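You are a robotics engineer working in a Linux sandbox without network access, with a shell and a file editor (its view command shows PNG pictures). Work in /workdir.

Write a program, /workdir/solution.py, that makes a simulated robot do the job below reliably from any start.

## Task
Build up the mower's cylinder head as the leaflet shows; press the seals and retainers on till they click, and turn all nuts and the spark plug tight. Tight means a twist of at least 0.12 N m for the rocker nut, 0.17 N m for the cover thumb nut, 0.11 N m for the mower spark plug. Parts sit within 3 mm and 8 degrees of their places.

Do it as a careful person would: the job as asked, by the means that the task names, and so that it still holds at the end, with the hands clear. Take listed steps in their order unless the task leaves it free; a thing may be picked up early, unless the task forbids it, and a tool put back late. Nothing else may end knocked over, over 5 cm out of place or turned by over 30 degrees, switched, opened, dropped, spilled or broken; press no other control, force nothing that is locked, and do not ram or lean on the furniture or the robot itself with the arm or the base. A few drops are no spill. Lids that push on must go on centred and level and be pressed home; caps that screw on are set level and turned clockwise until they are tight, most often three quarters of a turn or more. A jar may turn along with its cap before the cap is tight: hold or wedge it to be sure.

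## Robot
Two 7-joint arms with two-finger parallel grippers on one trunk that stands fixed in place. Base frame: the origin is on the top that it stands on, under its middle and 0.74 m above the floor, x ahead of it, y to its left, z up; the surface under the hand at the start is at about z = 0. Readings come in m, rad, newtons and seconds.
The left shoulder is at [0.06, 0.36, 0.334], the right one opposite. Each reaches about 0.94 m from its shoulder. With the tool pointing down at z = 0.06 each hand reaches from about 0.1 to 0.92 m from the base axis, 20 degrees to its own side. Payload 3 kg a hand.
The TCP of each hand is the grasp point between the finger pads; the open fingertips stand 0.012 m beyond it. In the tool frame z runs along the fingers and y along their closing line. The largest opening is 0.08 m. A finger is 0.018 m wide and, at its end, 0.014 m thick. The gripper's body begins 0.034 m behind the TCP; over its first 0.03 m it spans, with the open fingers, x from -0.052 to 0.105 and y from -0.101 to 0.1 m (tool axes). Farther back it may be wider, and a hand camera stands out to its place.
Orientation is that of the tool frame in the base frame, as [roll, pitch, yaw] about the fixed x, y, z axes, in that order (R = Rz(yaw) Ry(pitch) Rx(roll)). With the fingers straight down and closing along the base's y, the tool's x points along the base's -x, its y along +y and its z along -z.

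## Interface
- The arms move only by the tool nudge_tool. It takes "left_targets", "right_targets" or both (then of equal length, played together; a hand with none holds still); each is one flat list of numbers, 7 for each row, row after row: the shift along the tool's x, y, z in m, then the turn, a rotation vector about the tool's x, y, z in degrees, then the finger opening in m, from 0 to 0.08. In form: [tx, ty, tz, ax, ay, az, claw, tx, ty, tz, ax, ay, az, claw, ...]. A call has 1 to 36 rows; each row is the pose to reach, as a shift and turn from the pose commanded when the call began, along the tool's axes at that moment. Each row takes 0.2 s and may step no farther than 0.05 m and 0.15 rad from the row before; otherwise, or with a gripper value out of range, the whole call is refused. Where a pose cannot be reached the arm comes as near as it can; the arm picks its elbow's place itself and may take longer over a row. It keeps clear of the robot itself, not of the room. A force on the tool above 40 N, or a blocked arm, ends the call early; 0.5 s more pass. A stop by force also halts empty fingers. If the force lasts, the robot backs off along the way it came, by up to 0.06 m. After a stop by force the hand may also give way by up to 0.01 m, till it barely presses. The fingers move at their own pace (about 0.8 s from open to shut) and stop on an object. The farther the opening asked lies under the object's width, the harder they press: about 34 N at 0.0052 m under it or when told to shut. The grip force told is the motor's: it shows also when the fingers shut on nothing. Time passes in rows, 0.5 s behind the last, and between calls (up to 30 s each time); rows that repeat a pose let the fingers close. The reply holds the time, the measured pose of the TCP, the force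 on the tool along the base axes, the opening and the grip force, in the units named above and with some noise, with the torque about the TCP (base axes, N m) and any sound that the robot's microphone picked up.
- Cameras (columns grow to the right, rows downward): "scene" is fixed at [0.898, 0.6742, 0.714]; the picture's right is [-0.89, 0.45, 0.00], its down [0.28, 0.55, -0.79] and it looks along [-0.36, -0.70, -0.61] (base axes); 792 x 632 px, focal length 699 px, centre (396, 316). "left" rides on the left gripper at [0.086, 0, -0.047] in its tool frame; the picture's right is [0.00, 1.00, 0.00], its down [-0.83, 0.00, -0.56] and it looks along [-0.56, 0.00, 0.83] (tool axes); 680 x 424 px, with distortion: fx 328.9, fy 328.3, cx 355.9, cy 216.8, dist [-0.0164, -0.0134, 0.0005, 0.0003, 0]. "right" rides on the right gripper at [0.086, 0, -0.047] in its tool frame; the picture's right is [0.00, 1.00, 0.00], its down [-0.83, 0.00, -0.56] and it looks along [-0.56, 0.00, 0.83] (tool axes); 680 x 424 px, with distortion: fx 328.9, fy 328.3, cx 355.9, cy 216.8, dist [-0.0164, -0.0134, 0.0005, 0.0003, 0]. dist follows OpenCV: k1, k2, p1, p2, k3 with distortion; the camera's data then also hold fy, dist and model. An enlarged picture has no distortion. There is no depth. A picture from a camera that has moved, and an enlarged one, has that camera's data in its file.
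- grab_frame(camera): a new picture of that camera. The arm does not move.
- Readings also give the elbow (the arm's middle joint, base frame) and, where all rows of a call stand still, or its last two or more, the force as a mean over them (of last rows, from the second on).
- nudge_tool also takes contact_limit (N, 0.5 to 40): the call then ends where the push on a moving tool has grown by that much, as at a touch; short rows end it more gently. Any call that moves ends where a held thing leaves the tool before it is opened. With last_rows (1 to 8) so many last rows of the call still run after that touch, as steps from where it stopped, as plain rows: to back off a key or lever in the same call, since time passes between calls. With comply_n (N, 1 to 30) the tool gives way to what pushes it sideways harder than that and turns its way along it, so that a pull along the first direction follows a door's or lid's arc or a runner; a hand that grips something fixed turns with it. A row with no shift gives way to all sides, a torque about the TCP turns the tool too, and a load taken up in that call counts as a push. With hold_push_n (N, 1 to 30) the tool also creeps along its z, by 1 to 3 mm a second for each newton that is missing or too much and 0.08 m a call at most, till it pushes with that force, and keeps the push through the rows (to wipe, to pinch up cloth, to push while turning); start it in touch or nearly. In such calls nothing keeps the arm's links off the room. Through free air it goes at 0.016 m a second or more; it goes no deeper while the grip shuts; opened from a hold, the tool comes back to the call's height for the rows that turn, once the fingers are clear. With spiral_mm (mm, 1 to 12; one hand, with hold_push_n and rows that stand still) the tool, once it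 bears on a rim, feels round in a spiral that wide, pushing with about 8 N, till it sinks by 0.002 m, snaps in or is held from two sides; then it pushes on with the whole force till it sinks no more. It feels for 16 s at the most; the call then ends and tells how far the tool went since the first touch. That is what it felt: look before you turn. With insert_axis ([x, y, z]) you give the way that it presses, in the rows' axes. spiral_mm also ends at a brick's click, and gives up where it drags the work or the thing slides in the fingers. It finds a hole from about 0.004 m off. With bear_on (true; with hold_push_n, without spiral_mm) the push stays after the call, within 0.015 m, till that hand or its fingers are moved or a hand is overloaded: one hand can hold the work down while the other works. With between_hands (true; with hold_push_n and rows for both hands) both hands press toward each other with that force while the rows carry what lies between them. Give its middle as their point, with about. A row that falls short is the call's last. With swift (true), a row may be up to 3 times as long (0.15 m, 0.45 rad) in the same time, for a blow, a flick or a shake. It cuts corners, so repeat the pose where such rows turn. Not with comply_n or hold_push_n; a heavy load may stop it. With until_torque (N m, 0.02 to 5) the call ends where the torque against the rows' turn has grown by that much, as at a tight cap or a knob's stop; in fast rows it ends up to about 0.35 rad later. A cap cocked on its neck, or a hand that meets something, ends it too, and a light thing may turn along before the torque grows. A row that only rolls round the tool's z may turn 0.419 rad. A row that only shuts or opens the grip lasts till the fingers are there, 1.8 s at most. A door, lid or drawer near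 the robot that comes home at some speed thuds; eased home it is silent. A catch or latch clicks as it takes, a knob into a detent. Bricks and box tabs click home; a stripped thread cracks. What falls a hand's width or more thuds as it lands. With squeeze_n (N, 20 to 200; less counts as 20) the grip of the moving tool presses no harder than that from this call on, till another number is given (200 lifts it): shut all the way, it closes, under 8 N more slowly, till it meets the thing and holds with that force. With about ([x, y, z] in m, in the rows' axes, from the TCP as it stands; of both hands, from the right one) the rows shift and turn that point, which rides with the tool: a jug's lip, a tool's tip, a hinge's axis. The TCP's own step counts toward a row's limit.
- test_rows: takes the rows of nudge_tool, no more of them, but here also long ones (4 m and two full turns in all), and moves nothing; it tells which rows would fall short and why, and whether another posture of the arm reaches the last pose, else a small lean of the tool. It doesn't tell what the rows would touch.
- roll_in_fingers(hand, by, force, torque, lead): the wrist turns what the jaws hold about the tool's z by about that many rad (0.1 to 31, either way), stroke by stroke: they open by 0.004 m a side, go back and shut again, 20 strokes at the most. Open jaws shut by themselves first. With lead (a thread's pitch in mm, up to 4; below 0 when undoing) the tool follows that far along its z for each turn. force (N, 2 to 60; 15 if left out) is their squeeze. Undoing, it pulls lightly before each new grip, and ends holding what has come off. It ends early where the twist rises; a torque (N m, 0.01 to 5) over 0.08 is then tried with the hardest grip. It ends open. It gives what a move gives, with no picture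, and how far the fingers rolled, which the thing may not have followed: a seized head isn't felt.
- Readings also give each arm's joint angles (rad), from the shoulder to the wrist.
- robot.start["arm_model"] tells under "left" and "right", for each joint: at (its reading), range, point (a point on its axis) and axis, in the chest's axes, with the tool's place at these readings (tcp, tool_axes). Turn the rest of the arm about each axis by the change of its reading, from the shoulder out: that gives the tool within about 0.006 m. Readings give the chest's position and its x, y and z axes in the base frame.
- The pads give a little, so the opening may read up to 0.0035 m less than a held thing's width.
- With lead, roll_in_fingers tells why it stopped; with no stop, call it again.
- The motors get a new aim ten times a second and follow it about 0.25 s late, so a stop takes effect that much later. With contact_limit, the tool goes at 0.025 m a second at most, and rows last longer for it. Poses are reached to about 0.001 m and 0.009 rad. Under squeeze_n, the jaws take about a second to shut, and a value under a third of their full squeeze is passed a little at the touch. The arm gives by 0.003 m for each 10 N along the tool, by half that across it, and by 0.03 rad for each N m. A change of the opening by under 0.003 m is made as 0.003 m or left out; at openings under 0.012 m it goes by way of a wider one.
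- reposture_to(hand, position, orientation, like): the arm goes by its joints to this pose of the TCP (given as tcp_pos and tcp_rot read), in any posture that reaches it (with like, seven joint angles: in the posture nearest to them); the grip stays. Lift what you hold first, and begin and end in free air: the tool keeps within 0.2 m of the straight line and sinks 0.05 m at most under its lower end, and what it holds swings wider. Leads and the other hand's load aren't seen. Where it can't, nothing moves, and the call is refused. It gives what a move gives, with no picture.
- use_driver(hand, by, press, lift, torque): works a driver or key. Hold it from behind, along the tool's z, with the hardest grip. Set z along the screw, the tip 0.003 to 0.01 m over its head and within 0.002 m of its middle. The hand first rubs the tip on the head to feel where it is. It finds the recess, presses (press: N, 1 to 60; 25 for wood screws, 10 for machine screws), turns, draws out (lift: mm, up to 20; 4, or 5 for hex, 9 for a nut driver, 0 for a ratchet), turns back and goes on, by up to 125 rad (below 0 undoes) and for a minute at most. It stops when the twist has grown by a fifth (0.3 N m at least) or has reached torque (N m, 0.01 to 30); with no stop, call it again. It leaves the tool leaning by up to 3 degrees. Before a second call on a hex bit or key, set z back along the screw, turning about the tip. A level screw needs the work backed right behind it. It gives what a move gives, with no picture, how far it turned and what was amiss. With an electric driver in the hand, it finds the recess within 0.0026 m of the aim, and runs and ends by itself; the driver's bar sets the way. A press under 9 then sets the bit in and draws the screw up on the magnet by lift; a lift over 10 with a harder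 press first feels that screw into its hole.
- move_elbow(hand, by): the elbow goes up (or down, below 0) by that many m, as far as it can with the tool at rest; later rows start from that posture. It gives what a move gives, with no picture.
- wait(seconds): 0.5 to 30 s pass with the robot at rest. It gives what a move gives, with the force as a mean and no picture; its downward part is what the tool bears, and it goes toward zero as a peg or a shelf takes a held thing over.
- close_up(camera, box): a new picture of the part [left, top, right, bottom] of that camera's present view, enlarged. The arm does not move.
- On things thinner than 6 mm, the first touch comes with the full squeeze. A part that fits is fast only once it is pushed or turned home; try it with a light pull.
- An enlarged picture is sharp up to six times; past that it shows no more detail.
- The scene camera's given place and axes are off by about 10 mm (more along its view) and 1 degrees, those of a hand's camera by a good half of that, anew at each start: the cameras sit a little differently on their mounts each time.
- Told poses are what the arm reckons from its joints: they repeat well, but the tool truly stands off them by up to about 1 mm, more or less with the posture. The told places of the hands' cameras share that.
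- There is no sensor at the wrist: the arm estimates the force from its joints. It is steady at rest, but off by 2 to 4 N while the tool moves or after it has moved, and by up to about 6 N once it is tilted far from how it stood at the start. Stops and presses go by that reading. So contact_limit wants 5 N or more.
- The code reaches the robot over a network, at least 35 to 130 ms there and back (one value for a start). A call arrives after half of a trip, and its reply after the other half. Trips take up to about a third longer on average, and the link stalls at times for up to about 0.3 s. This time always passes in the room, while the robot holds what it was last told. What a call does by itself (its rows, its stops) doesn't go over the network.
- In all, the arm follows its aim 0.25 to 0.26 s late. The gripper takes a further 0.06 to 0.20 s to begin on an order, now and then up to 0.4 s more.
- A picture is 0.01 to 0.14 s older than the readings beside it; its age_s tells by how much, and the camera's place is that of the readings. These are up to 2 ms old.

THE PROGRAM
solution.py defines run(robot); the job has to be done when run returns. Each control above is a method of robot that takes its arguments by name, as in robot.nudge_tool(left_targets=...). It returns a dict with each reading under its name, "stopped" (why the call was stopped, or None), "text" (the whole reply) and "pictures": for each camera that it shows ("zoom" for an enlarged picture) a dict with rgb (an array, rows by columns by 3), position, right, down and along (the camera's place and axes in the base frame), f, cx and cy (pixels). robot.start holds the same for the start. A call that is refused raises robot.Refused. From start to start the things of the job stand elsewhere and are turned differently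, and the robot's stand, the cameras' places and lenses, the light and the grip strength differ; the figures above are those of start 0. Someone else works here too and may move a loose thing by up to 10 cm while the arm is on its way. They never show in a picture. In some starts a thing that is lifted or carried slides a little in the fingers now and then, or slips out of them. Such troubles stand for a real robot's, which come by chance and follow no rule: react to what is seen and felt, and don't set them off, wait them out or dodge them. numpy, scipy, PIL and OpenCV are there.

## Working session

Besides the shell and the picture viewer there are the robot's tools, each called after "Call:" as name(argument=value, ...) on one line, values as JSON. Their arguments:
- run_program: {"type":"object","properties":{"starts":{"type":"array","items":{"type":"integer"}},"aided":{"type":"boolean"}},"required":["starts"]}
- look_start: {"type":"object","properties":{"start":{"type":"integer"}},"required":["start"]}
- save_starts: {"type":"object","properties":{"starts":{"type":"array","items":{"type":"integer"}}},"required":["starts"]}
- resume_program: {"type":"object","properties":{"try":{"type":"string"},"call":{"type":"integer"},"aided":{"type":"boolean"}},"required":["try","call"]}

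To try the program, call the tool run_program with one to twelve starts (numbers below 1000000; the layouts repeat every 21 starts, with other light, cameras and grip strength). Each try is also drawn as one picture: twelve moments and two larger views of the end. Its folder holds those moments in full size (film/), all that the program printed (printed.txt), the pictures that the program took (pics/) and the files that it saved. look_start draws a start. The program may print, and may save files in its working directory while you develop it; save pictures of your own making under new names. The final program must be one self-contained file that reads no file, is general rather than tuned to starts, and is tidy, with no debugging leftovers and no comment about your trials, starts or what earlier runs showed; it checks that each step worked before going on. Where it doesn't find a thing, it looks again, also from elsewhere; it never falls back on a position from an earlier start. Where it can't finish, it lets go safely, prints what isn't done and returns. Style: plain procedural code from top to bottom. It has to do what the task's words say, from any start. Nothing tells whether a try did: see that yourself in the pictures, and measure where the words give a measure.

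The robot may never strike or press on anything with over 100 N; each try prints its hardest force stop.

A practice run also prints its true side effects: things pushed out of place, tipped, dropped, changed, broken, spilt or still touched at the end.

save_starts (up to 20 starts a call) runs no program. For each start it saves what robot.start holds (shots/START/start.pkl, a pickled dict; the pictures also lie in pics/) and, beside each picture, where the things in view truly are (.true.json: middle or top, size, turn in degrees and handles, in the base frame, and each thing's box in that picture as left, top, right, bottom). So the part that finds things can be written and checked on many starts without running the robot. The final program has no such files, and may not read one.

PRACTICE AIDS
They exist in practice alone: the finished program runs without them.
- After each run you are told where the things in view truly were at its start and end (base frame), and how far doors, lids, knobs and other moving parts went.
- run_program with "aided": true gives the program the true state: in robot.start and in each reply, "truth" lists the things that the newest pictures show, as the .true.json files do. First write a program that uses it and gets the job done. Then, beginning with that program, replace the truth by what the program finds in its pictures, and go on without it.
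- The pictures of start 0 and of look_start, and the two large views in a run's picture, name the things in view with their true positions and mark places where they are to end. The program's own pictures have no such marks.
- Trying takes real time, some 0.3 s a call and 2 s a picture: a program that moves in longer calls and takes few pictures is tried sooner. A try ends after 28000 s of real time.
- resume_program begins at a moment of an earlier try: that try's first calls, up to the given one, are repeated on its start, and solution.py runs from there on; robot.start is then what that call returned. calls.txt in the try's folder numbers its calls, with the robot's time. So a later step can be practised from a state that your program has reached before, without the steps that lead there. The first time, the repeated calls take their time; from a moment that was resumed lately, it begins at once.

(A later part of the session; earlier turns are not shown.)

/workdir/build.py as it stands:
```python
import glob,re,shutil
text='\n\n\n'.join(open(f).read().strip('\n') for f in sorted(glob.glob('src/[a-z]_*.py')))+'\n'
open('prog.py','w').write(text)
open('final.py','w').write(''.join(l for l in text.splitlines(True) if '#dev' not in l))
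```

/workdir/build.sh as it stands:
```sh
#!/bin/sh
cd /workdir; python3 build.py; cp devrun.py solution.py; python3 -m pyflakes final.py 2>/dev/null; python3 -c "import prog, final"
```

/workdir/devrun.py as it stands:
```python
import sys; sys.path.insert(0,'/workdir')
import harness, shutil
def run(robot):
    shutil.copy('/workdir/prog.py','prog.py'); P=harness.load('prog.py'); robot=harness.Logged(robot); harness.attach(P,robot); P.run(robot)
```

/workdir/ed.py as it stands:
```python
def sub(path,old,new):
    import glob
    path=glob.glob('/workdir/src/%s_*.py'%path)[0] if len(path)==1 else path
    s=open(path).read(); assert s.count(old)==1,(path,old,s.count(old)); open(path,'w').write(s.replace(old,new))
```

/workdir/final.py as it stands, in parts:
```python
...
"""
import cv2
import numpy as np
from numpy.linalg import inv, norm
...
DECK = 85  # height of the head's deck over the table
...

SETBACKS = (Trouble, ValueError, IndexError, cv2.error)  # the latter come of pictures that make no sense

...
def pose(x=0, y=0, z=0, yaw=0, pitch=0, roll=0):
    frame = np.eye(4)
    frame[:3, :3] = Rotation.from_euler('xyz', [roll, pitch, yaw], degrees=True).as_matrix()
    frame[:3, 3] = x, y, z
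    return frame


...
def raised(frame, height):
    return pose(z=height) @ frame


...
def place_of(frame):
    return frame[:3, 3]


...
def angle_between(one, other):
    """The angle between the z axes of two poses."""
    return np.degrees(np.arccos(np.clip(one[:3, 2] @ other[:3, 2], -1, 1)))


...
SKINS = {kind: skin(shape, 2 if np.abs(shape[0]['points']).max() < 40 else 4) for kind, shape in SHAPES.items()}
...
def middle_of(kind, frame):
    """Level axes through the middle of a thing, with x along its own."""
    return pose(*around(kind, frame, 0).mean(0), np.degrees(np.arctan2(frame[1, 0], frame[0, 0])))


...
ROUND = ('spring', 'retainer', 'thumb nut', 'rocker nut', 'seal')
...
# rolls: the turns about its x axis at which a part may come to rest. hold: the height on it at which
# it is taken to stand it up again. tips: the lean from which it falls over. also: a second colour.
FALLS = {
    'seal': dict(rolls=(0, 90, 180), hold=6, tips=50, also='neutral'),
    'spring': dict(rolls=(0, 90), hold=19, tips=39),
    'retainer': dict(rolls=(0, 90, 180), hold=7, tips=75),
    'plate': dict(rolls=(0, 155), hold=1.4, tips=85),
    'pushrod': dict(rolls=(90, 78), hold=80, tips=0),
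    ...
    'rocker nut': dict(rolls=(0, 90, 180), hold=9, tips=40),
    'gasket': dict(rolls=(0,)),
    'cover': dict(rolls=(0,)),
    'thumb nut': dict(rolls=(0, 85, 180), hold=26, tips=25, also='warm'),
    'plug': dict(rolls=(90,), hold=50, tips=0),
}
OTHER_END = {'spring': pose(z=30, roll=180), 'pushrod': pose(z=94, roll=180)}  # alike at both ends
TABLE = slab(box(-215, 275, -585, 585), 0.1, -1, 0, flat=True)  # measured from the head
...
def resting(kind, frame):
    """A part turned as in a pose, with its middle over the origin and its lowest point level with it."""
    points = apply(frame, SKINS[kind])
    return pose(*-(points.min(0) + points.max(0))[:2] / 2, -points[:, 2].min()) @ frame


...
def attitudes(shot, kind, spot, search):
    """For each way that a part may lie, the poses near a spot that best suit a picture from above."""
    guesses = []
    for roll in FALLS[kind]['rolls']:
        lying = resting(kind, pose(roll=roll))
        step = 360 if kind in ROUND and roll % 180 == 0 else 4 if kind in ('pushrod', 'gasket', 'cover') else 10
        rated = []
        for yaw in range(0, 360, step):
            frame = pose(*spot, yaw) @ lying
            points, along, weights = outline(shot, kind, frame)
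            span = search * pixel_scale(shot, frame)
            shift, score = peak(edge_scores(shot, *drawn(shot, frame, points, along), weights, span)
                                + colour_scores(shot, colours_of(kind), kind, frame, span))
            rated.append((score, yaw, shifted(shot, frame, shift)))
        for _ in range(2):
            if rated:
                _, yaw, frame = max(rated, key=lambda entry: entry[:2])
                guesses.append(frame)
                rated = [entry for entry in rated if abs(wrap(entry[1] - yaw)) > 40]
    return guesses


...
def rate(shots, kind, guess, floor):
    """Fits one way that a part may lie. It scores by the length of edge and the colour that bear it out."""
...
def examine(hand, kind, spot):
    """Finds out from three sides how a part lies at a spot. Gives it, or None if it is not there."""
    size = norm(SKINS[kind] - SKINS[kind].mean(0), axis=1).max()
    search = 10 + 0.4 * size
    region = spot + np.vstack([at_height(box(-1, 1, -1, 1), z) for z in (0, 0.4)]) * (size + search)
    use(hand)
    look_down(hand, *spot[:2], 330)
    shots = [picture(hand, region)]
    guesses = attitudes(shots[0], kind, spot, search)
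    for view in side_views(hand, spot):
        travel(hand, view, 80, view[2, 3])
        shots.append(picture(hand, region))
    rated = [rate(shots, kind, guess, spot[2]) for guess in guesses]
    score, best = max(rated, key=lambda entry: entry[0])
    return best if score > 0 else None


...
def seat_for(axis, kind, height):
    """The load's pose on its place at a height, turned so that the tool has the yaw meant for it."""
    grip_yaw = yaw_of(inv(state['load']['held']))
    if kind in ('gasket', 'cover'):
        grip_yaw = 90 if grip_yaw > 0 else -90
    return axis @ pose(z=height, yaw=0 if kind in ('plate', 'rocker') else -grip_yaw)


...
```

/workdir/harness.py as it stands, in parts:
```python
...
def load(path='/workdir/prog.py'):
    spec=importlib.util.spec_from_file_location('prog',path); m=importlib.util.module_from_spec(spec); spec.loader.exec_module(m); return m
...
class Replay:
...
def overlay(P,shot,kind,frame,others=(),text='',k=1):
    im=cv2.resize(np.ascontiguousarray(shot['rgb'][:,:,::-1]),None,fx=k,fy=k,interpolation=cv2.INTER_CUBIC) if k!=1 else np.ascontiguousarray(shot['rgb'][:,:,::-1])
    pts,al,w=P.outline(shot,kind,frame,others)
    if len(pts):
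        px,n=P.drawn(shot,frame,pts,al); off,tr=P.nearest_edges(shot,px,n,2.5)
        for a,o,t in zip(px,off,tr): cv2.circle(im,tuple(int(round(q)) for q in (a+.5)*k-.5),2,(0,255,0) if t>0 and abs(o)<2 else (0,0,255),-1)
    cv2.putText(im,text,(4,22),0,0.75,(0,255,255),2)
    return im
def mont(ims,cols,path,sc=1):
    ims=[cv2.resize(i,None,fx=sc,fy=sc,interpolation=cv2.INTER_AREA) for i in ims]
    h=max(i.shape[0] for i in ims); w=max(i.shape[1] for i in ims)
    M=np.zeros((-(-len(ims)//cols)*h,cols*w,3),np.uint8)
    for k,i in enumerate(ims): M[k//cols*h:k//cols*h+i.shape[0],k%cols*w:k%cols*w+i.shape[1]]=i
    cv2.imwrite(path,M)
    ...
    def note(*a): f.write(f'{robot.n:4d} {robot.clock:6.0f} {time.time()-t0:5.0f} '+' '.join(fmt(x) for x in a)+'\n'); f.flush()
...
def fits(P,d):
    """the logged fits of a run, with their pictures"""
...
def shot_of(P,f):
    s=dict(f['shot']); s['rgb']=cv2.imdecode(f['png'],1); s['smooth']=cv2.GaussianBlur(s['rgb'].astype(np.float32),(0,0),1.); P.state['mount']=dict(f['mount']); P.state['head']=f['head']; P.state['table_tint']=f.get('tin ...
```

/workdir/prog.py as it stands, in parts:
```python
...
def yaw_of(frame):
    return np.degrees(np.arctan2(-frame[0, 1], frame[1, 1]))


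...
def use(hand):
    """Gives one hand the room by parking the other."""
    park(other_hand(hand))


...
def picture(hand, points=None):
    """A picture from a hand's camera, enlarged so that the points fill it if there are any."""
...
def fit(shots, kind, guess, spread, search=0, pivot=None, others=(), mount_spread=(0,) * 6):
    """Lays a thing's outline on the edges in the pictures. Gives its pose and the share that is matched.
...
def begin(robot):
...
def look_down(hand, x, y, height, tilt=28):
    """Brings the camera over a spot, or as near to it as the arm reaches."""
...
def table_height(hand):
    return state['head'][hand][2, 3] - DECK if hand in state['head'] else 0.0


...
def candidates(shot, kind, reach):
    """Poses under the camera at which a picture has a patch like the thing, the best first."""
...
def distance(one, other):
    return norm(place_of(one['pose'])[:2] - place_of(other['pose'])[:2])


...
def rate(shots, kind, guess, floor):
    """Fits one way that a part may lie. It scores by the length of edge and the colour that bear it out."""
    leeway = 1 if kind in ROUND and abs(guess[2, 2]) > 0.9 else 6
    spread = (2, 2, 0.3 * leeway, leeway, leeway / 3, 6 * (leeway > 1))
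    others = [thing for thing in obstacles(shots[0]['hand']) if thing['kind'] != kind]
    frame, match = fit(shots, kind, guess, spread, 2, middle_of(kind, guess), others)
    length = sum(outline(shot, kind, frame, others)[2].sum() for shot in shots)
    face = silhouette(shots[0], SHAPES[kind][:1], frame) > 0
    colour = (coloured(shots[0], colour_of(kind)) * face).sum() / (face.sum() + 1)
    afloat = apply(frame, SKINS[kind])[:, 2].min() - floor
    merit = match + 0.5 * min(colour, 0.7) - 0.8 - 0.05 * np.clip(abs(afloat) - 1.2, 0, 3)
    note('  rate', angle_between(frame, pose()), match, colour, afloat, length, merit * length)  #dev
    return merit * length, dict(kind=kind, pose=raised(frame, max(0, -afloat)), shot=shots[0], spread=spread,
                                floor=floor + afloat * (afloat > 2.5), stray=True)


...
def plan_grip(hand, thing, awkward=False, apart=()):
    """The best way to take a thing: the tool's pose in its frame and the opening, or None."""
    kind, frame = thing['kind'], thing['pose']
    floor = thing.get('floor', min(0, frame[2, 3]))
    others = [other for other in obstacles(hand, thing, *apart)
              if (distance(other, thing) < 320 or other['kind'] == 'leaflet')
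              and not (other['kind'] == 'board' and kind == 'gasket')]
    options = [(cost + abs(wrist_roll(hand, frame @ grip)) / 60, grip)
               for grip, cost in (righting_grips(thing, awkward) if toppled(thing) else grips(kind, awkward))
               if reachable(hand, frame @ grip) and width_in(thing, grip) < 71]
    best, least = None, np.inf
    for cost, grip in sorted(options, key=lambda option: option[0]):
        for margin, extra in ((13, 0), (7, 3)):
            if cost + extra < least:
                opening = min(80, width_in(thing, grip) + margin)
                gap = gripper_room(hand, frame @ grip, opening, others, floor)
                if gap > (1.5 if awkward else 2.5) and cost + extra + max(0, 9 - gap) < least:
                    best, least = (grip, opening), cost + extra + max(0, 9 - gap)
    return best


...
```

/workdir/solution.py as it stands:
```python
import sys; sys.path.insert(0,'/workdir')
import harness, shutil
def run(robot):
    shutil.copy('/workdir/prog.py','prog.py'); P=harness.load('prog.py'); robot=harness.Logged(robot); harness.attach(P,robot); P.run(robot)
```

View /workdir/pics/a.png

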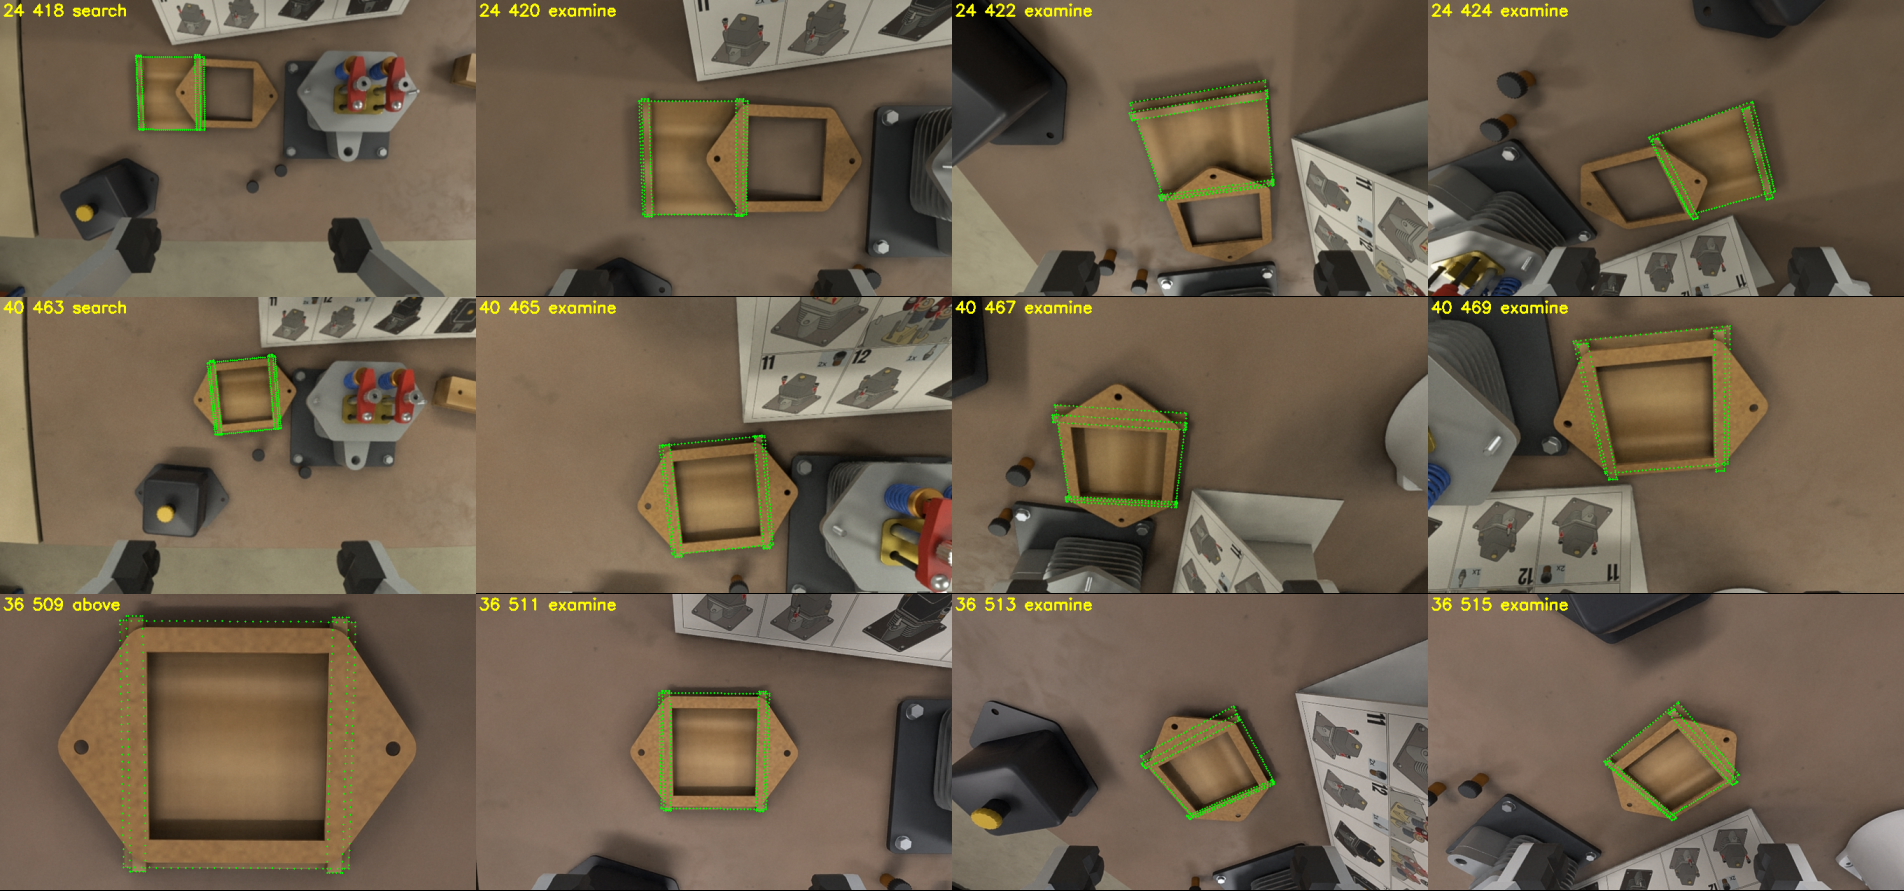

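```bash
cd /workdir; python3 - <<'E'
from ed import sub
sub('a',"SETBACKS = (Trouble, ValueError, IndexError, cv2.error)","SETBACKS = (Trouble, ValueError, LookupError, cv2.error)")
sub('e',"""# it is taken to stand it up again. tips: the lean from which it falls over. also: a second colour.
""","""# it is taken to stand it up again. tips: the lean from which it falls over. also: a second colour.
# lifts: how high it may lie, borne by the board's ribs. least: the share of its outline that must match.
""")
sub('e',"""    'gasket': dict(rolls=(0,)),
    'cover': dict(rolls=(0,)),
""","""    'gasket': dict(rolls=(0,), lifts=(0, 8, 16), least=0.7),
    'cover': dict(rolls=(0,), lifts=(0, 8), least=0.6),
""")
sub('e',"""    for roll in FALLS[kind]['rolls']:
        lying = resting(kind, pose(roll=roll))
        step = 360 if kind in ROUND and roll % 180 == 0 else 4 if kind in ('pushrod', 'gasket', 'cover') else 10
        rated = []
        for yaw in range(0, 360, step):
""","""    for roll, lift in product(FALLS[kind]['rolls'], FALLS[kind].get('lifts', [0])):
        lying = raised(resting(kind, pose(roll=roll)), lift)
        step = 360 if kind in ROUND and roll % 180 == 0 else 4 if kind in LARGE + ('pushrod',) else 10
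        rated = []
        for yaw in range(0, 180 if kind in LARGE else 360, step):
""")
sub('e',"""OTHER_END = {""","""LARGE = ('gasket', 'cover')  # these look the same after half a turn
OTHER_END = {""")
sub('a',"""import cv2
""","""from itertools import product

import cv2
""")
sub('e',"""    note('  rate',""","""    if match < FALLS[kind].get('least', 0):
        merit = min(merit, 0)
    note('  rate',""")
sub('e',"""    search = 10 + 0.4 * size
""","""    search = 10 + (0.9 if kind in LARGE else 0.4) * size
""")
s=open('src/g_fit.py').read(); print(s.count("('gasket', 'cover')")); open('src/g_fit.py','w').write(s.replace("('gasket', 'cover')","LARGE"))
E
./build.sh; grep -n "'gasket', 'cover'" final.py; cat > t27.py <<'E'
"""re-rates logged examinations of given kinds in given runs"""
import harness,pickle,sys,numpy as np,glob,time
P=harness.load(); S=P.state; P.note=P.seen=lambda *a:0
kinds=sys.argv[1].split(',')
for d in sorted(sum((glob.glob('runs/%s*'%a) for a in sys.argv[2:]),[])):
    L=open(d+'/log.txt').read()
    if not any('examined '+k in L for k in kinds): continue
    F=[f for f in harness.fits(P,d) if f['tag']=='examine' and f['kind'] in kinds]; G=[]
    for f in F:
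        if G and f['kind']==G[-1][0]['kind'] and np.allclose(f['frame'],G[-1][0]['frame']) and f['shot']['call']-G[-1][-1]['shot']['call']<5 and len(G[-1])<3: G[-1].append(f)
        else: G.append([f])
    for g in G:
        shots=[harness.shot_of(P,f) for f in g]; f=g[0]; kind=f['kind']; spot=f['frame'][:3,3]; P.obstacles=lambda *a: f['others']; t=time.process_time()
        size=np.linalg.norm(P.SKINS[kind]-P.SKINS[kind].mean(0),axis=1).max(); log=[]; P.note=lambda *a: log.append(a)
        R=[P.rate(shots,kind,q,spot[2]) for q in P.attitudes(shots[0],kind,spot,10+(.9 if kind in P.LARGE else .4)*size)]
        sc,b=max(R,key=lambda r:r[0]); old=[l.split('examined')[1] for l in L.split('\n') if 'examined' in l and int(l.split()[0])==g[-1]['shot']['call']]
        print(d[5:],g[-1]['shot']['call'],'spot',spot.round(),'new',round(sc),P.place_of(P.middle_of(kind,b['pose'])).round(1),round(P.angle_between(b['pose'],P.pose()),1),'floor',round(b['floor'],1),'old',old,[round(l[2],2) for l in log],round(time.process_time()-t),flush=True)
E
(OMP_NUM_THREADS=1 python3 t27.py gasket 027 028 029 > r1.txt 2>&1 & OMP_NUM_THREADS=1 python3 t27.py cover 028 029 > r2.txt 2>&1; wait); cat r1.txt r2.txt | sed 's/np.float64//g'
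```

```text
3
970:LARGE = ('gasket', 'cover')  # these look the same after half a turn
1124:TURNED = ('plate', 'rocker', 'gasket', 'cover')  # parts whose turn about the vertical matters
027_start17 646 spot [ 269. -393.    5.] new 529 [ 316.1 -376.2   18.1] 1.0 floor 14.8 old [' gasket 321.77 [316.6 -377.1 13.2] 4.57'] [(0.9), (0.67), (1.0), (0.6), (0.99), (0.53)] 4
027_start17 650 spot [ 317. -377.    5.] new 1022 [ 316.5 -375.7   20.3] 0.1 floor 18.2 old [' gasket 866.76 [316.3 -375.4 17.8] 0.14'] [(0.92), (0.59), (0.91), (0.56), (0.98), (0.34)] 4
027_start19 744 spot [ 415. -251.    6.] new 1485 [ 401.5 -245.5   19.5] 0.7 floor 16.7 old [' gasket 1310.85 [401.5 -245.6 18.9] 0.53'] [(0.93), (0.49), (0.97), (0.97), (0.93), (0.93)] 5
027_start19 750 spot [ 402. -246.    6.] new 1317 [ 401.5 -245.5   19.6] 0.3 floor 17.2 old [' gasket 1253.23 [401.5 -245.4 18.9] 0.38'] [(0.91), (0.41), (0.93), (0.54), (0.92), (0.92)] 5
027_start19 766 spot [ 342. -256.    6.] new 1492 [ 401.8 -245.6   20.7] 0.4 floor 18.1 old [' gasket 456.40 [392.8 -241.9 8.2] 0.18'] [(0.94), (0.46), (0.95), (0.49), (0.97), (0.95)] 5
027_start19 773 spot [ 393. -242.    6.] new 1354 [ 402.  -245.6   19.5] 0.5 floor 16.8 old [' gasket 1254.55 [402.0 -245.5 18.8] 0.44'] [(0.91), (0.54), (0.94), (0.59), (0.91), (0.47)] 5
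027_start19 789 spot [ 343. -253.    6.] new 1537 [ 404.7 -245.3   19.5] 0.2 floor 17.2 old [' gasket -9.97 [393.2 -242.9 10.8] 2.05'] [(0.94), (0.49), (0.98), (0.97), (0.96), (0.88)] 5
027_start19 796 spot [ 442. -250.    6.] new 1394 [ 404.5 -245.4   19.5] 0.4 floor 16.9 old [' gasket 434.83 [405.2 -245.7 18.6] 7.82'] [(0.72), (0.72), (0.95), (0.95), (0.94), (0.94)] 5
027_start19 802 spot [ 405. -246.    6.] new 1280 [ 404.6 -245.4   19.4] 0.4 floor 16.9 old [' gasket 1169.30 [404.5 -245.3 18.7] 0.33'] [(0.89), (0.54), (0.92), (0.55), (0.91), (0.88)] 5
028_start18 447 spot [ 344. -310.    5.] new 962 [ 393.6 -313.6   20.3] 0.4 floor 17.7 old [' gasket 845.15 [393.8 -313.1 18.0] 0.42'] [(0.92), (0.92), (0.91), (0.91), (0.96), (0.96)] 4
028_start18 453 spot [ 394. -313.   15.] new 1965 [ 393.6 -312.9   19.6] 0.7 floor 15.5 old [' gasket 1965.03 [393.6 -312.9 19.6] 0.73'] [(0.94), (0.93), (0.88), (0.88), (0.79), (0.8)] 5
029_start24 424 spot [ 409. -245.    5.] new 811 [ 410.3 -164.2   17.4] 6.5 floor 5.1 old [' gasket 349.77 [417.1 -267.3 8.3] 0.84'] [(0.57), (0.82), (0.51), (0.88), (0.4), (0.37)] 5
029_start24 430 spot [ 417. -267.    5.] new 0 [ 416.7 -267.7    8.9] 1.4 floor 5.1 old [' gasket 15.44 [416.7 -267.7 8.8] 1.28'] [(0.52), (0.39), (0.47), (0.38), (0.43), (0.39)] 5
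029_start24 447 spot [ 409. -243.    5.] new 848 [ 410.9 -163.3   17.2] 6.3 floor 5.1 old [' gasket 178.31 [418.2 -268.6 9.0] 1.22'] [(0.55), (0.84), (0.46), (0.88), (0.35), (0.39)] 5
029_start24 453 spot [ 418. -269.    5.] new 0 [ 417.7 -268.5   13.1] 5.2 floor 5.1 old [' gasket -4.08 [417.7 -268.6 9.0] 1.42'] [(0.49), (0.42), (0.46), (0.38), (0.43), (0.35)] 4
029_start24 469 spot [ 362. -164.    0.] new 1466 [ 411.4 -163.    12.7] 6.4 floor 0.4 old [' gasket 1417.99 [411.4 -162.9 12.7] 6.42'] [(0.88), (0.88), (0.89), (0.9), (0.31), (0.34)] 5
029_start24 476 spot [ 411. -163.    0.] new 1486 [ 411.4 -163.1   12.8] 6.4 floor 0.4 old [' gasket 1284.88 [411.3 -163.0 12.6] 6.36'] [(0.85), (0.32), (0.9), (0.89), (0.92), (0.92)] 5
029_start36 515 spot [ 410. -170.    0.] new 1357 [ 409.7 -170.5   19.1] 0.3 floor 16.7 old [' gasket 375.60 [399.0 -168.0 7.4] 3.36'] [(0.61), (0.53), (0.88), (0.88), (0.94), (0.94)] 5
029_start36 529 spot [ 399. -168.    0.] new 1342 [ 411.6 -170.6   19.3] 0.3 floor 17.0 old [' gasket 396.42 [412.8 -172.9 11.1] 7.55'] [(0.56), (0.5), (0.88), (0.88), (0.93), (0.93)] 5
029_start40 469 spot [ 350. -252.    6.] new 1260 [ 400.2 -247.1   19.2] 0.4 floor 16.7 old [' gasket 305.51 [391.2 -243.7 10.3] 1.52'] [(0.87), (0.48), (0.92), (0.42), (0.88), (0.48)] 5
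029_start40 476 spot [ 391. -244.    6.] new 1403 [ 400.1 -247.3   19.6] 0.2 floor 17.4 old [' gasket 1111.43 [400.1 -247.3 18.9] 0.24'] [(0.88), (0.45), (0.95), (0.55), (0.9), (0.88)] 5
028_start18 472 spot [ 605. -336.    0.] new 1008 [ 604.8 -334.6   49.7] 0.4 floor 0.5 old [' cover 1008.89 [604.8 -334.6 49.7] 0.42'] [(0.97), (0.97), (0.97), (0.96)] 3
028_start26 448 spot [ 605. -385.    1.] new 965 [ 604.5 -384.2   49.7] 0.1 floor 1.0 old [' cover 963.60 [604.5 -384.2 49.7] 0.12'] [(0.93), (0.93), (0.93), (0.92)] 3
028_start85 441 spot [472.  37.  85.] new -462 [464.3  36.4 135. ] 0.6 floor 85.3 old [' cover -462.49 [464.3 36.4 135.0] 0.60'] [(0.19), (0.22), (0.21), (0.23)] 3
028_start85 448 spot [ 571. -261.    0.] new 1039 [ 567.4 -257.7   49.5] 0.6 floor 0.3 old [' cover 1036.94 [567.4 -257.7 49.5] 0.63'] [(0.96), (0.97), (0.96), (0.96)] 3
028_start85 457 spot [ 567. -258.    0.] new 870 [ 567.7 -257.7   49.9] 1.0 floor 0.3 old [' cover 869.64 [567.7 -257.7 49.9] 0.98'] [(0.88), (0.88), (0.87), (0.87)] 3
028_start85 491 spot [ 605. -410.    0.] new 1007 [ 604.4 -410.3   49. ] 0.1 floor 0.3 old [' cover 1007.23 [604.4 -410.3 49.0] 0.07'] [(0.96), (0.96), (0.96), (0.96)] 3
029_start24 497 spot [ 605. -385.    0.] new 1099 [ 605.2 -384.9   49.1] 0.1 floor 0.1 old [' cover 1100.34 [605.2 -384.7 48.7] 0.08'] [(0.95), (0.49), (0.95), (0.46)] 3
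029_start31 442 spot [ 605. -385.    1.] new 947 [ 604.1 -383.6   49.3] 0.2 floor 0.6 old [' cover 947.48 [604.1 -383.6 49.3] 0.15'] [(0.95), (0.95), (0.94), (0.94)] 3
029_start33 444 spot [ 605. -435.    1.] new 1041 [ 605.8 -434.8   49.3] 0.1 floor 0.6 old [' cover 1037.98 [605.8 -434.8 49.3] 0.12'] [(0.95), (0.96), (0.95), (0.94)] 3
029_start36 551 spot [ 605. -285.    0.] new 1012 [ 605.7 -285.2   48.9] 0.2 floor 0.1 old [' cover 1010.87 [605.7 -285.1 48.9] 0.21'] [(0.95), (0.95), (0.95), (0.94)] 3
029_start40 509 spot [ 592. -371.    1.] new 982 [ 585.5 -368.    50.1] 0.3 floor 1.3 old [' cover 982.07 [585.5 -368.0 50.1] 0.26'] [(0.94), (0.94), (0.94), (0.94)] 3
029_start40 515 spot [ 586. -368.    1.] new 998 [ 585.6 -368.1   50.1] 0.2 floor 1.3 old [' cover 999.31 [585.6 -368.1 50.1] 0.24'] [(0.95), (0.94), (0.94), (0.94)] 3
```

```bash
cd /workdir; python3 - <<'E'
from ed import sub
sub('e',"""    search = 10 + (0.9 if kind in LARGE else 0.4) * size
""","""    search = 10 + 0.4 * size
    if kind in LARGE:
        search, spot = size, np.array([*spot[:2], table_height(hand)])
""")
sub('f',"""              if (distance(other, thing) < 320 or other['kind'] == 'leaflet')
              and not (other['kind'] == 'board' and kind == 'gasket')]
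""","""              if distance(other, thing) < 320 or other['kind'] == 'leaflet']
""")
s=open('t27.py').read().replace("size=np.linalg","spot=np.array([*spot[:2],P.table_height(f['shot']['hand'])]) if kind in P.LARGE else spot; size=np.linalg").replace("10+(.9 if kind in P.LARGE else .4)*size","size if kind in P.LARGE else 10+.4*size")
open('t27.py','w').write(s)
E
./build.sh; (OMP_NUM_THREADS=1 python3 t27.py gasket 027 028 029 > r1.txt 2>&1 &
cat > t28.py <<'E'
import harness,numpy as np,glob,cv2
P=harness.load(); P.note=P.seen=lambda *a:0; ims=[]
for d in ['029_start35','029_start40','028_start18','028_start26']:
    r=harness.Replay('runs/'+d); P.begin(r); P.use('left'); P.look_down('left',430,0,500,32); shot=P.picture('left')
    C=P.candidates(shot,'head',260)
    for g in C[:2]:
        f,m=P.fit([shot],'head',g,(8,8,0,0,0,4),8); f2,m2=P.fit([shot],'head',f,(8,8,8,0,0,4),8)
        print(d,g[:3,3],P.yaw_of(g),f[:3,3].round(1),round(P.yaw_of(f),1),round(m,2),f2[:3,3].round(1),round(P.yaw_of(f2),1),round(m2,2))
    f,m=P.fit([shot],'head',C[0],(8,8,0,0,0,4),8); ims.append(harness.overlay(P,shot,'head',f,(),d,2)[100:600,300:1100])
harness.mont(ims,2,'pics/a.png',1)
E
OMP_NUM_THREADS=1 python3 t28.py; wait); sed 's/np.float64//g' r1.txt; grep -h " head " runs/02*/log.txt | awk '{printf $5" "}'
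```

```text
029_start35 [417.0227821  41.7227821  85.       ] -0.0 [414.2  40.4  85. ] -0.1 0.59 [415.3  39.7  72.7] 0.1 0.96
029_start35 [216.0227821  38.7227821  85.       ] 15.000000000000002 [206.   44.5  85. ] 14.2 0.34 [201.3  44.1  82.8] 18.0 0.32
029_start40 [413.3227821 -69.2772179  85.       ] -0.0 [415.3 -67.8  85. ] 0.1 0.7 [414.2 -67.2  96.7] 0.6 0.97
029_start40 [245.3227821 104.7227821  85.       ] 15.000000000000002 [236.2 107.6  85. ] 14.9 0.38 [234.6 109.2  81.2] 14.9 0.38
028_start18 [416.4227821  44.2227821  85.       ] -0.0 [415.8  43.   85. ] -0.1 0.81 [416.5  43.8  75.3] -0.1 0.97
028_start18 [218.4227821  56.2227821  85.       ] 19.999999999999996 [226.5  64.2  85. ] 18.0 0.23 [235.8  61.1  78. ] 20.3 0.3
028_start26 [413.4227821  38.2227821  85.       ] -0.0 [411.7  37.   85. ] -0.2 0.87 [412.2  37.2  76.1] 0.0 0.97
028_start26 [230.4227821  53.2227821  85.       ] 5.0 [241.4  49.2  85. ] 6.7 0.23 [247.   41.6  92.4] 6.8 0.28
027_start17 646 spot [ 269. -393.    0.] new 527 [ 316.2 -376.1   16.2] 1.9 floor 11.9 old [' gasket 321.77 [316.6 -377.1 13.2] 4.57'] [(0.74), (0.57), (0.99), (0.6), (0.99), (0.46)] 4
027_start17 650 spot [ 317. -377.    0.] new 836 [ 316.3 -375.6   18.3] 0.1 floor 16.2 old [' gasket 866.76 [316.3 -375.4 17.8] 0.14'] [(0.69), (0.44), (0.91), (0.51), (0.91), (0.56)] 4
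027_start19 744 spot [ 415. -251.    1.] new 1471 [ 401.6 -245.6   20.2] 0.9 floor 16.9 old [' gasket 1310.85 [401.5 -245.6 18.9] 0.53'] [(0.52), (0.46), (0.94), (0.62), (0.97), (0.92)] 5
027_start19 750 spot [ 402. -246.    1.] new 1331 [ 401.5 -245.6   20. ] 0.5 floor 17.3 old [' gasket 1253.23 [401.5 -245.4 18.9] 0.38'] [(0.9), (0.43), (0.92), (0.5), (0.93), (0.82)] 5
027_start19 766 spot [ 342. -256.    1.] new 1540 [ 401.8 -245.6   19.8] 0.1 floor 17.7 old [' gasket 456.40 [392.8 -241.9 8.2] 0.18'] [(0.93), (0.43), (0.94), (0.44), (0.98), (0.98)] 5
027_start19 773 spot [ 393. -242.    1.] new 1464 [ 401.9 -245.6   20.2] 0.9 floor 16.9 old [' gasket 1254.55 [402.0 -245.5 18.8] 0.44'] [(0.9), (0.37), (0.92), (0.45), (0.95), (0.97)] 5
027_start19 789 spot [ 343. -253.    1.] new 1521 [ 404.7 -245.2   20. ] 0.4 floor 17.5 old [' gasket -9.97 [393.2 -242.9 10.8] 2.05'] [(0.93), (0.43), (0.94), (0.44), (0.98), (0.65)] 5
027_start19 796 spot [ 442. -250.    1.] new 1526 [ 404.6 -245.4   19.8] 0.5 floor 17.1 old [' gasket 434.83 [405.2 -245.7 18.6] 7.82'] [(0.91), (0.47), (0.92), (0.55), (0.98), (0.98)] 5
027_start19 802 spot [ 405. -246.    1.] new 1350 [ 404.7 -245.4   19.8] 0.4 floor 17.2 old [' gasket 1169.30 [404.5 -245.3 18.7] 0.33'] [(0.63), (0.36), (0.9), (0.55), (0.94), (0.56)] 5
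028_start18 447 spot [ 344. -310.    0.] new 848 [ 393.8 -313.3   18.6] 0.3 floor 16.2 old [' gasket 845.15 [393.8 -313.1 18.0] 0.42'] [(0.68), (0.7), (0.92), (0.92), (0.91), (0.91)] 4
028_start18 453 spot [ 394. -313.    0.] new 1424 [ 393.7 -313.    19.8] 0.8 floor 16.8 old [' gasket 1965.03 [393.6 -312.9 19.6] 0.73'] [(0.85), (0.56), (0.88), (0.87), (0.95), (0.96)] 5
029_start24 424 spot [ 409. -245.    0.] new 1521 [ 410.5 -164.3   14.3] 7.1 floor 0.1 old [' gasket 349.77 [417.1 -267.3 8.3] 0.84'] [(0.4), (0.31), (0.56), (0.83), (0.41), (0.9)] 5
029_start24 430 spot [ 417. -267.    0.] new -57 [ 416.7 -267.8    7.1] 2.1 floor 0.1 old [' gasket 15.44 [416.7 -267.7 8.8] 1.28'] [(0.4), (0.34), (0.49), (0.4), (0.4), (0.34)] 5
029_start24 447 spot [ 409. -243.    0.] new 1492 [ 411.  -163.4   13.6] 6.4 floor 0.1 old [' gasket 178.31 [418.2 -268.6 9.0] 1.22'] [(0.28), (0.41), (0.52), (0.85), (0.46), (0.89)] 5
029_start24 453 spot [ 418. -269.    0.] new -133 [ 416.  -276.     6.7] 3.4 floor 0.1 old [' gasket -4.08 [417.7 -268.6 9.0] 1.42'] [(0.49), (0.25), (0.5), (0.34), (0.42), (0.36)] 5
029_start24 469 spot [ 362. -164.    0.] new 1463 [ 411.4 -163.    12.7] 6.4 floor 0.1 old [' gasket 1417.99 [411.4 -162.9 12.7] 6.42'] [(0.88), (0.88), (0.89), (0.89), (0.33), (0.33)] 5
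029_start24 476 spot [ 411. -163.    0.] new 1478 [ 411.4 -163.1   12.8] 6.4 floor 0.1 old [' gasket 1284.88 [411.3 -163.0 12.6] 6.36'] [(0.85), (0.23), (0.89), (0.89), (0.93), (0.93)] 5
029_start36 515 spot [ 410. -170.    0.] new 1357 [ 409.7 -170.5   19.1] 0.3 floor 16.7 old [' gasket 375.60 [399.0 -168.0 7.4] 3.36'] [(0.61), (0.53), (0.88), (0.88), (0.94), (0.94)] 5
029_start36 529 spot [ 399. -168.    0.] new 1342 [ 411.6 -170.6   19.3] 0.3 floor 17.0 old [' gasket 396.42 [412.8 -172.9 11.1] 7.55'] [(0.56), (0.5), (0.88), (0.88), (0.93), (0.93)] 5
029_start40 469 spot [ 350. -252.    1.] new 1338 [ 400.2 -247.1   19.6] 0.4 floor 17.0 old [' gasket 305.51 [391.2 -243.7 10.3] 1.52'] [(0.57), (0.4), (0.88), (0.46), (0.93), (0.42)] 5
029_start40 476 spot [ 391. -244.    1.] new 1485 [ 400.1 -247.4   20.7] 0.7 floor 17.6 old [' gasket 1111.43 [400.1 -247.3 18.9] 0.24'] [(0.52), (0.47), (0.91), (0.48), (0.97), (0.65)] 5
0.62 0.97 0.98 0.96 0.62 0.97 0.98 0.97 0.62 0.98 0.97 0.98 0.98 0.96 0.94 head head head head 0.96 head head head head 0.92 head head head head 0.96 head head head head 0.97 0.96 0.96 0.95 0.81 0.87 0.94 0.97 0.96 0.98 0.98 0.93 0.96 0.59 0.93 0.70 
```

View /workdir/pics/a.png

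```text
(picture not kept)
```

```bash
cd /workdir; python3 - <<'E'
from ed import sub
sub('d',"""(8, 8, 0, 0, 0, 4), 8) for guess""","""(8, 8, 8, 0, 0, 4), 8) for guess""")
sub('d',"""        if match > 0.5:
            return head, shot
""","""        if match > 0.55:
            return raised(head, DECK - head[2, 3]), shot
""")
sub('e',"""pose=raised(frame, max(0, -afloat)), shot""","""pose=raised(frame, -min(afloat, 1)), shot""")
E
./build.sh; sed -i "s/(8,8,0,0,0,4),8); f2/(8,8,8,0,0,4),8); f2/" t28.py; sed -i "s/for d in \[.*\]:/for d in [g[5:] for g in sorted(glob.glob('runs\/02[89]_*'))]:/" t28.py; OMP_NUM_THREADS=1 python3 t28.py | cut -c1-130; sed -n '/^def rate/,/^def search_for/p' final.py
```

```text
028_start18 [416.4227821  44.2227821  85.       ] -0.0 [416.5  43.8  75.3] -0.1 0.97 [416.5  43.9  74.9] -0.1 0.97
028_start18 [218.4227821  56.2227821  85.       ] 19.999999999999996 [226.4  64.3  84.7] 18.2 0.22 [235.1  61.2  77.3] 20.9 0.34
028_start26 [413.4227821  38.2227821  85.       ] -0.0 [412.2  37.2  76.2] 0.0 0.97 [412.1  37.2  75.7] 0.0 0.97
028_start26 [230.4227821  53.2227821  85.       ] 5.0 [239.2  49.2  80.8] 7.2 0.22 [239.7  40.4  79.9] 6.2 0.26
028_start34 [411.1227821 -63.3772179  85.       ] -0.0 [410.1 -61.   89.3] 0.2 0.94 [410.1 -60.9  89.5] 0.2 0.94
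028_start34 [ 246.1227821 -141.3772179   85.       ] -40.0 [ 242.7 -140.5   84.3] -40.3 0.34 [ 242.4 -140.6   83.4] -40.4 0.35
028_start85 [422.8227821  41.0227821  85.       ] -0.0 [421.5  41.8  84. ] -0.8 0.97 [421.5  41.8  84. ] -0.8 0.97
028_start85 [227.8227821  50.0227821  85.       ] 5.0 [230.8  54.4  81.4] 1.3 0.31 [230.7  54.6  80.9] 0.8 0.28
029_start21 [416.6227821 -57.7772179  85.       ] -0.0 [417.5 -54.9  93.2] -0.2 0.96 [417.5 -54.9  93.6] -0.2 0.96
029_start21 [ 215.6227821 -135.7772179   85.       ] -19.999999999999996 [ 216.7 -142.5   85.8] -21.1 0.18 [ 216.4 -142.7   85.8] 
029_start23 [413.4227821  44.4227821  85.       ] -0.0 [415.3  42.5  91.4] -0.4 0.98 [415.3  42.5  91.6] -0.4 0.98
029_start23 [215.4227821  41.4227821  85.       ] 19.999999999999996 [225.8  49.3  87.4] 21.1 0.3 [237.3  47.2  86.2] 21.3 0.29
029_start24 [415.4227821  38.5227821  85.       ] -0.0 [415.1  39.1  86.8] 0.1 0.98 [415.1  39.1  86.9] 0.1 0.98
029_start24 [241.4227821  59.5227821  85.       ] 15.000000000000002 [234.9  57.5  86.4] 15.3 0.38 [234.7  57.5  86. ] 15.4 0.39
029_start31 [410.0227821  41.5227821  85.       ] -0.0 [409.9  41.6  78. ] 0.4 0.97 [409.8  41.6  77.7] 0.4 0.97
029_start31 [ 248.0227821 -168.4772179   85.       ] -40.0 [ 252.8 -172.7   86.7] -39.1 0.39 [ 253.7 -172.    86.9] -39.2 0.39
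029_start33 [410.1227821 -52.1772179  85.       ] -0.0 [409.5 -53.1  80.2] -0.0 0.96 [409.5 -53.1  80. ] -0.0 0.96
029_start33 [236.1227821  61.8227821  85.       ] 5.0 [227.3  52.1  84.7] 5.8 0.29 [226.4  52.   82.8] 5.9 0.3
029_start35 [417.0227821  41.7227821  85.       ] -0.0 [415.3  39.7  72.7] 0.1 0.96 [415.2  39.7  72.1] 0.1 0.96
029_start35 [216.0227821  38.7227821  85.       ] 15.000000000000002 [206.9  44.4  88.5] 15.0 0.36 [201.9  43.5  86.3] 18.3 0.38
029_start36 [416.3227821 137.0227821  85.       ] -0.0 [415.1 139.4  80.6] 0.0 0.93 [415.1 139.5  80.3] 0.0 0.93
029_start36 [ 242.3227821 -153.9772179   85.       ] -40.0 [ 239.6 -144.8   83.4] -39.2 0.36 [ 239.3 -144.    82.3] -39.8 0.35
029_start40 [413.3227821 -69.2772179  85.       ] -0.0 [414.2 -67.2  96.7] 0.5 0.97 [414.3 -67.1  97.1] 0.5 0.97
029_start40 [245.3227821 104.7227821  85.       ] 15.000000000000002 [237.7 105.4  89.3] 14.8 0.38 [237.6 105.3  89.6] 14.7 0.36
def rate(shots, kind, guess, floor):
    """Fits one way that a part may lie. It scores by the length of edge and the colour that bear it out."""
    leeway = 1 if kind in ROUND and abs(guess[2, 2]) > 0.9 else 6
    spread = (2, 2, 0.3 * leeway, leeway, leeway / 3, 6 * (leeway > 1))
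    others = [thing for thing in obstacles(shots[0]['hand']) if thing['kind'] != kind]
    frame, match = fit(shots, kind, guess, spread, 2, middle_of(kind, guess), others)
    length = sum(outline(shot, kind, frame, others)[2].sum() for shot in shots)
    face = silhouette(shots[0], SHAPES[kind][:1], frame) > 0
    colour = (coloured(shots[0], colour_of(kind)) * face).sum() / (face.sum() + 1)
    afloat = apply(frame, SKINS[kind])[:, 2].min() - floor
    merit = match + 0.5 * min(colour, 0.7) - 0.8 - 0.05 * np.clip(abs(afloat) - 1.2, 0, 3)
    if match < FALLS[kind].get('least', 0):
        merit = min(merit, 0)
    return merit * length, dict(kind=kind, pose=raised(frame, -min(afloat, 1)), shot=shots[0], spread=spread,
                                floor=floor + afloat * (afloat > 2.5), stray=True)


def examine(hand, kind, spot):
    """Finds out from three sides how a part lies at a spot. Gives it, or None if it is not there."""
    size = norm(SKINS[kind] - SKINS[kind].mean(0), axis=1).max()
    search = 10 + 0.4 * size
    if kind in LARGE:
        search, spot = size, np.array([*spot[:2], table_height(hand)])
    region = spot + np.vstack([at_height(box(-1, 1, -1, 1), z) for z in (0, 0.4)]) * (size + search)
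    use(hand)
    look_down(hand, *spot[:2], 330)
    shots = [picture(hand, region)]
    guesses = attitudes(shots[0], kind, spot, search)
    for view in side_views(hand, spot):
        travel(hand, view, 80, view[2, 3])
        shots.append(picture(hand, region))
    rated = [rate(shots, kind, guess, spot[2]) for guess in guesses]
    score, best = max(rated, key=lambda entry: entry[0])
    return best if score > 0 else None


def search_for(kind, shots, known):
```

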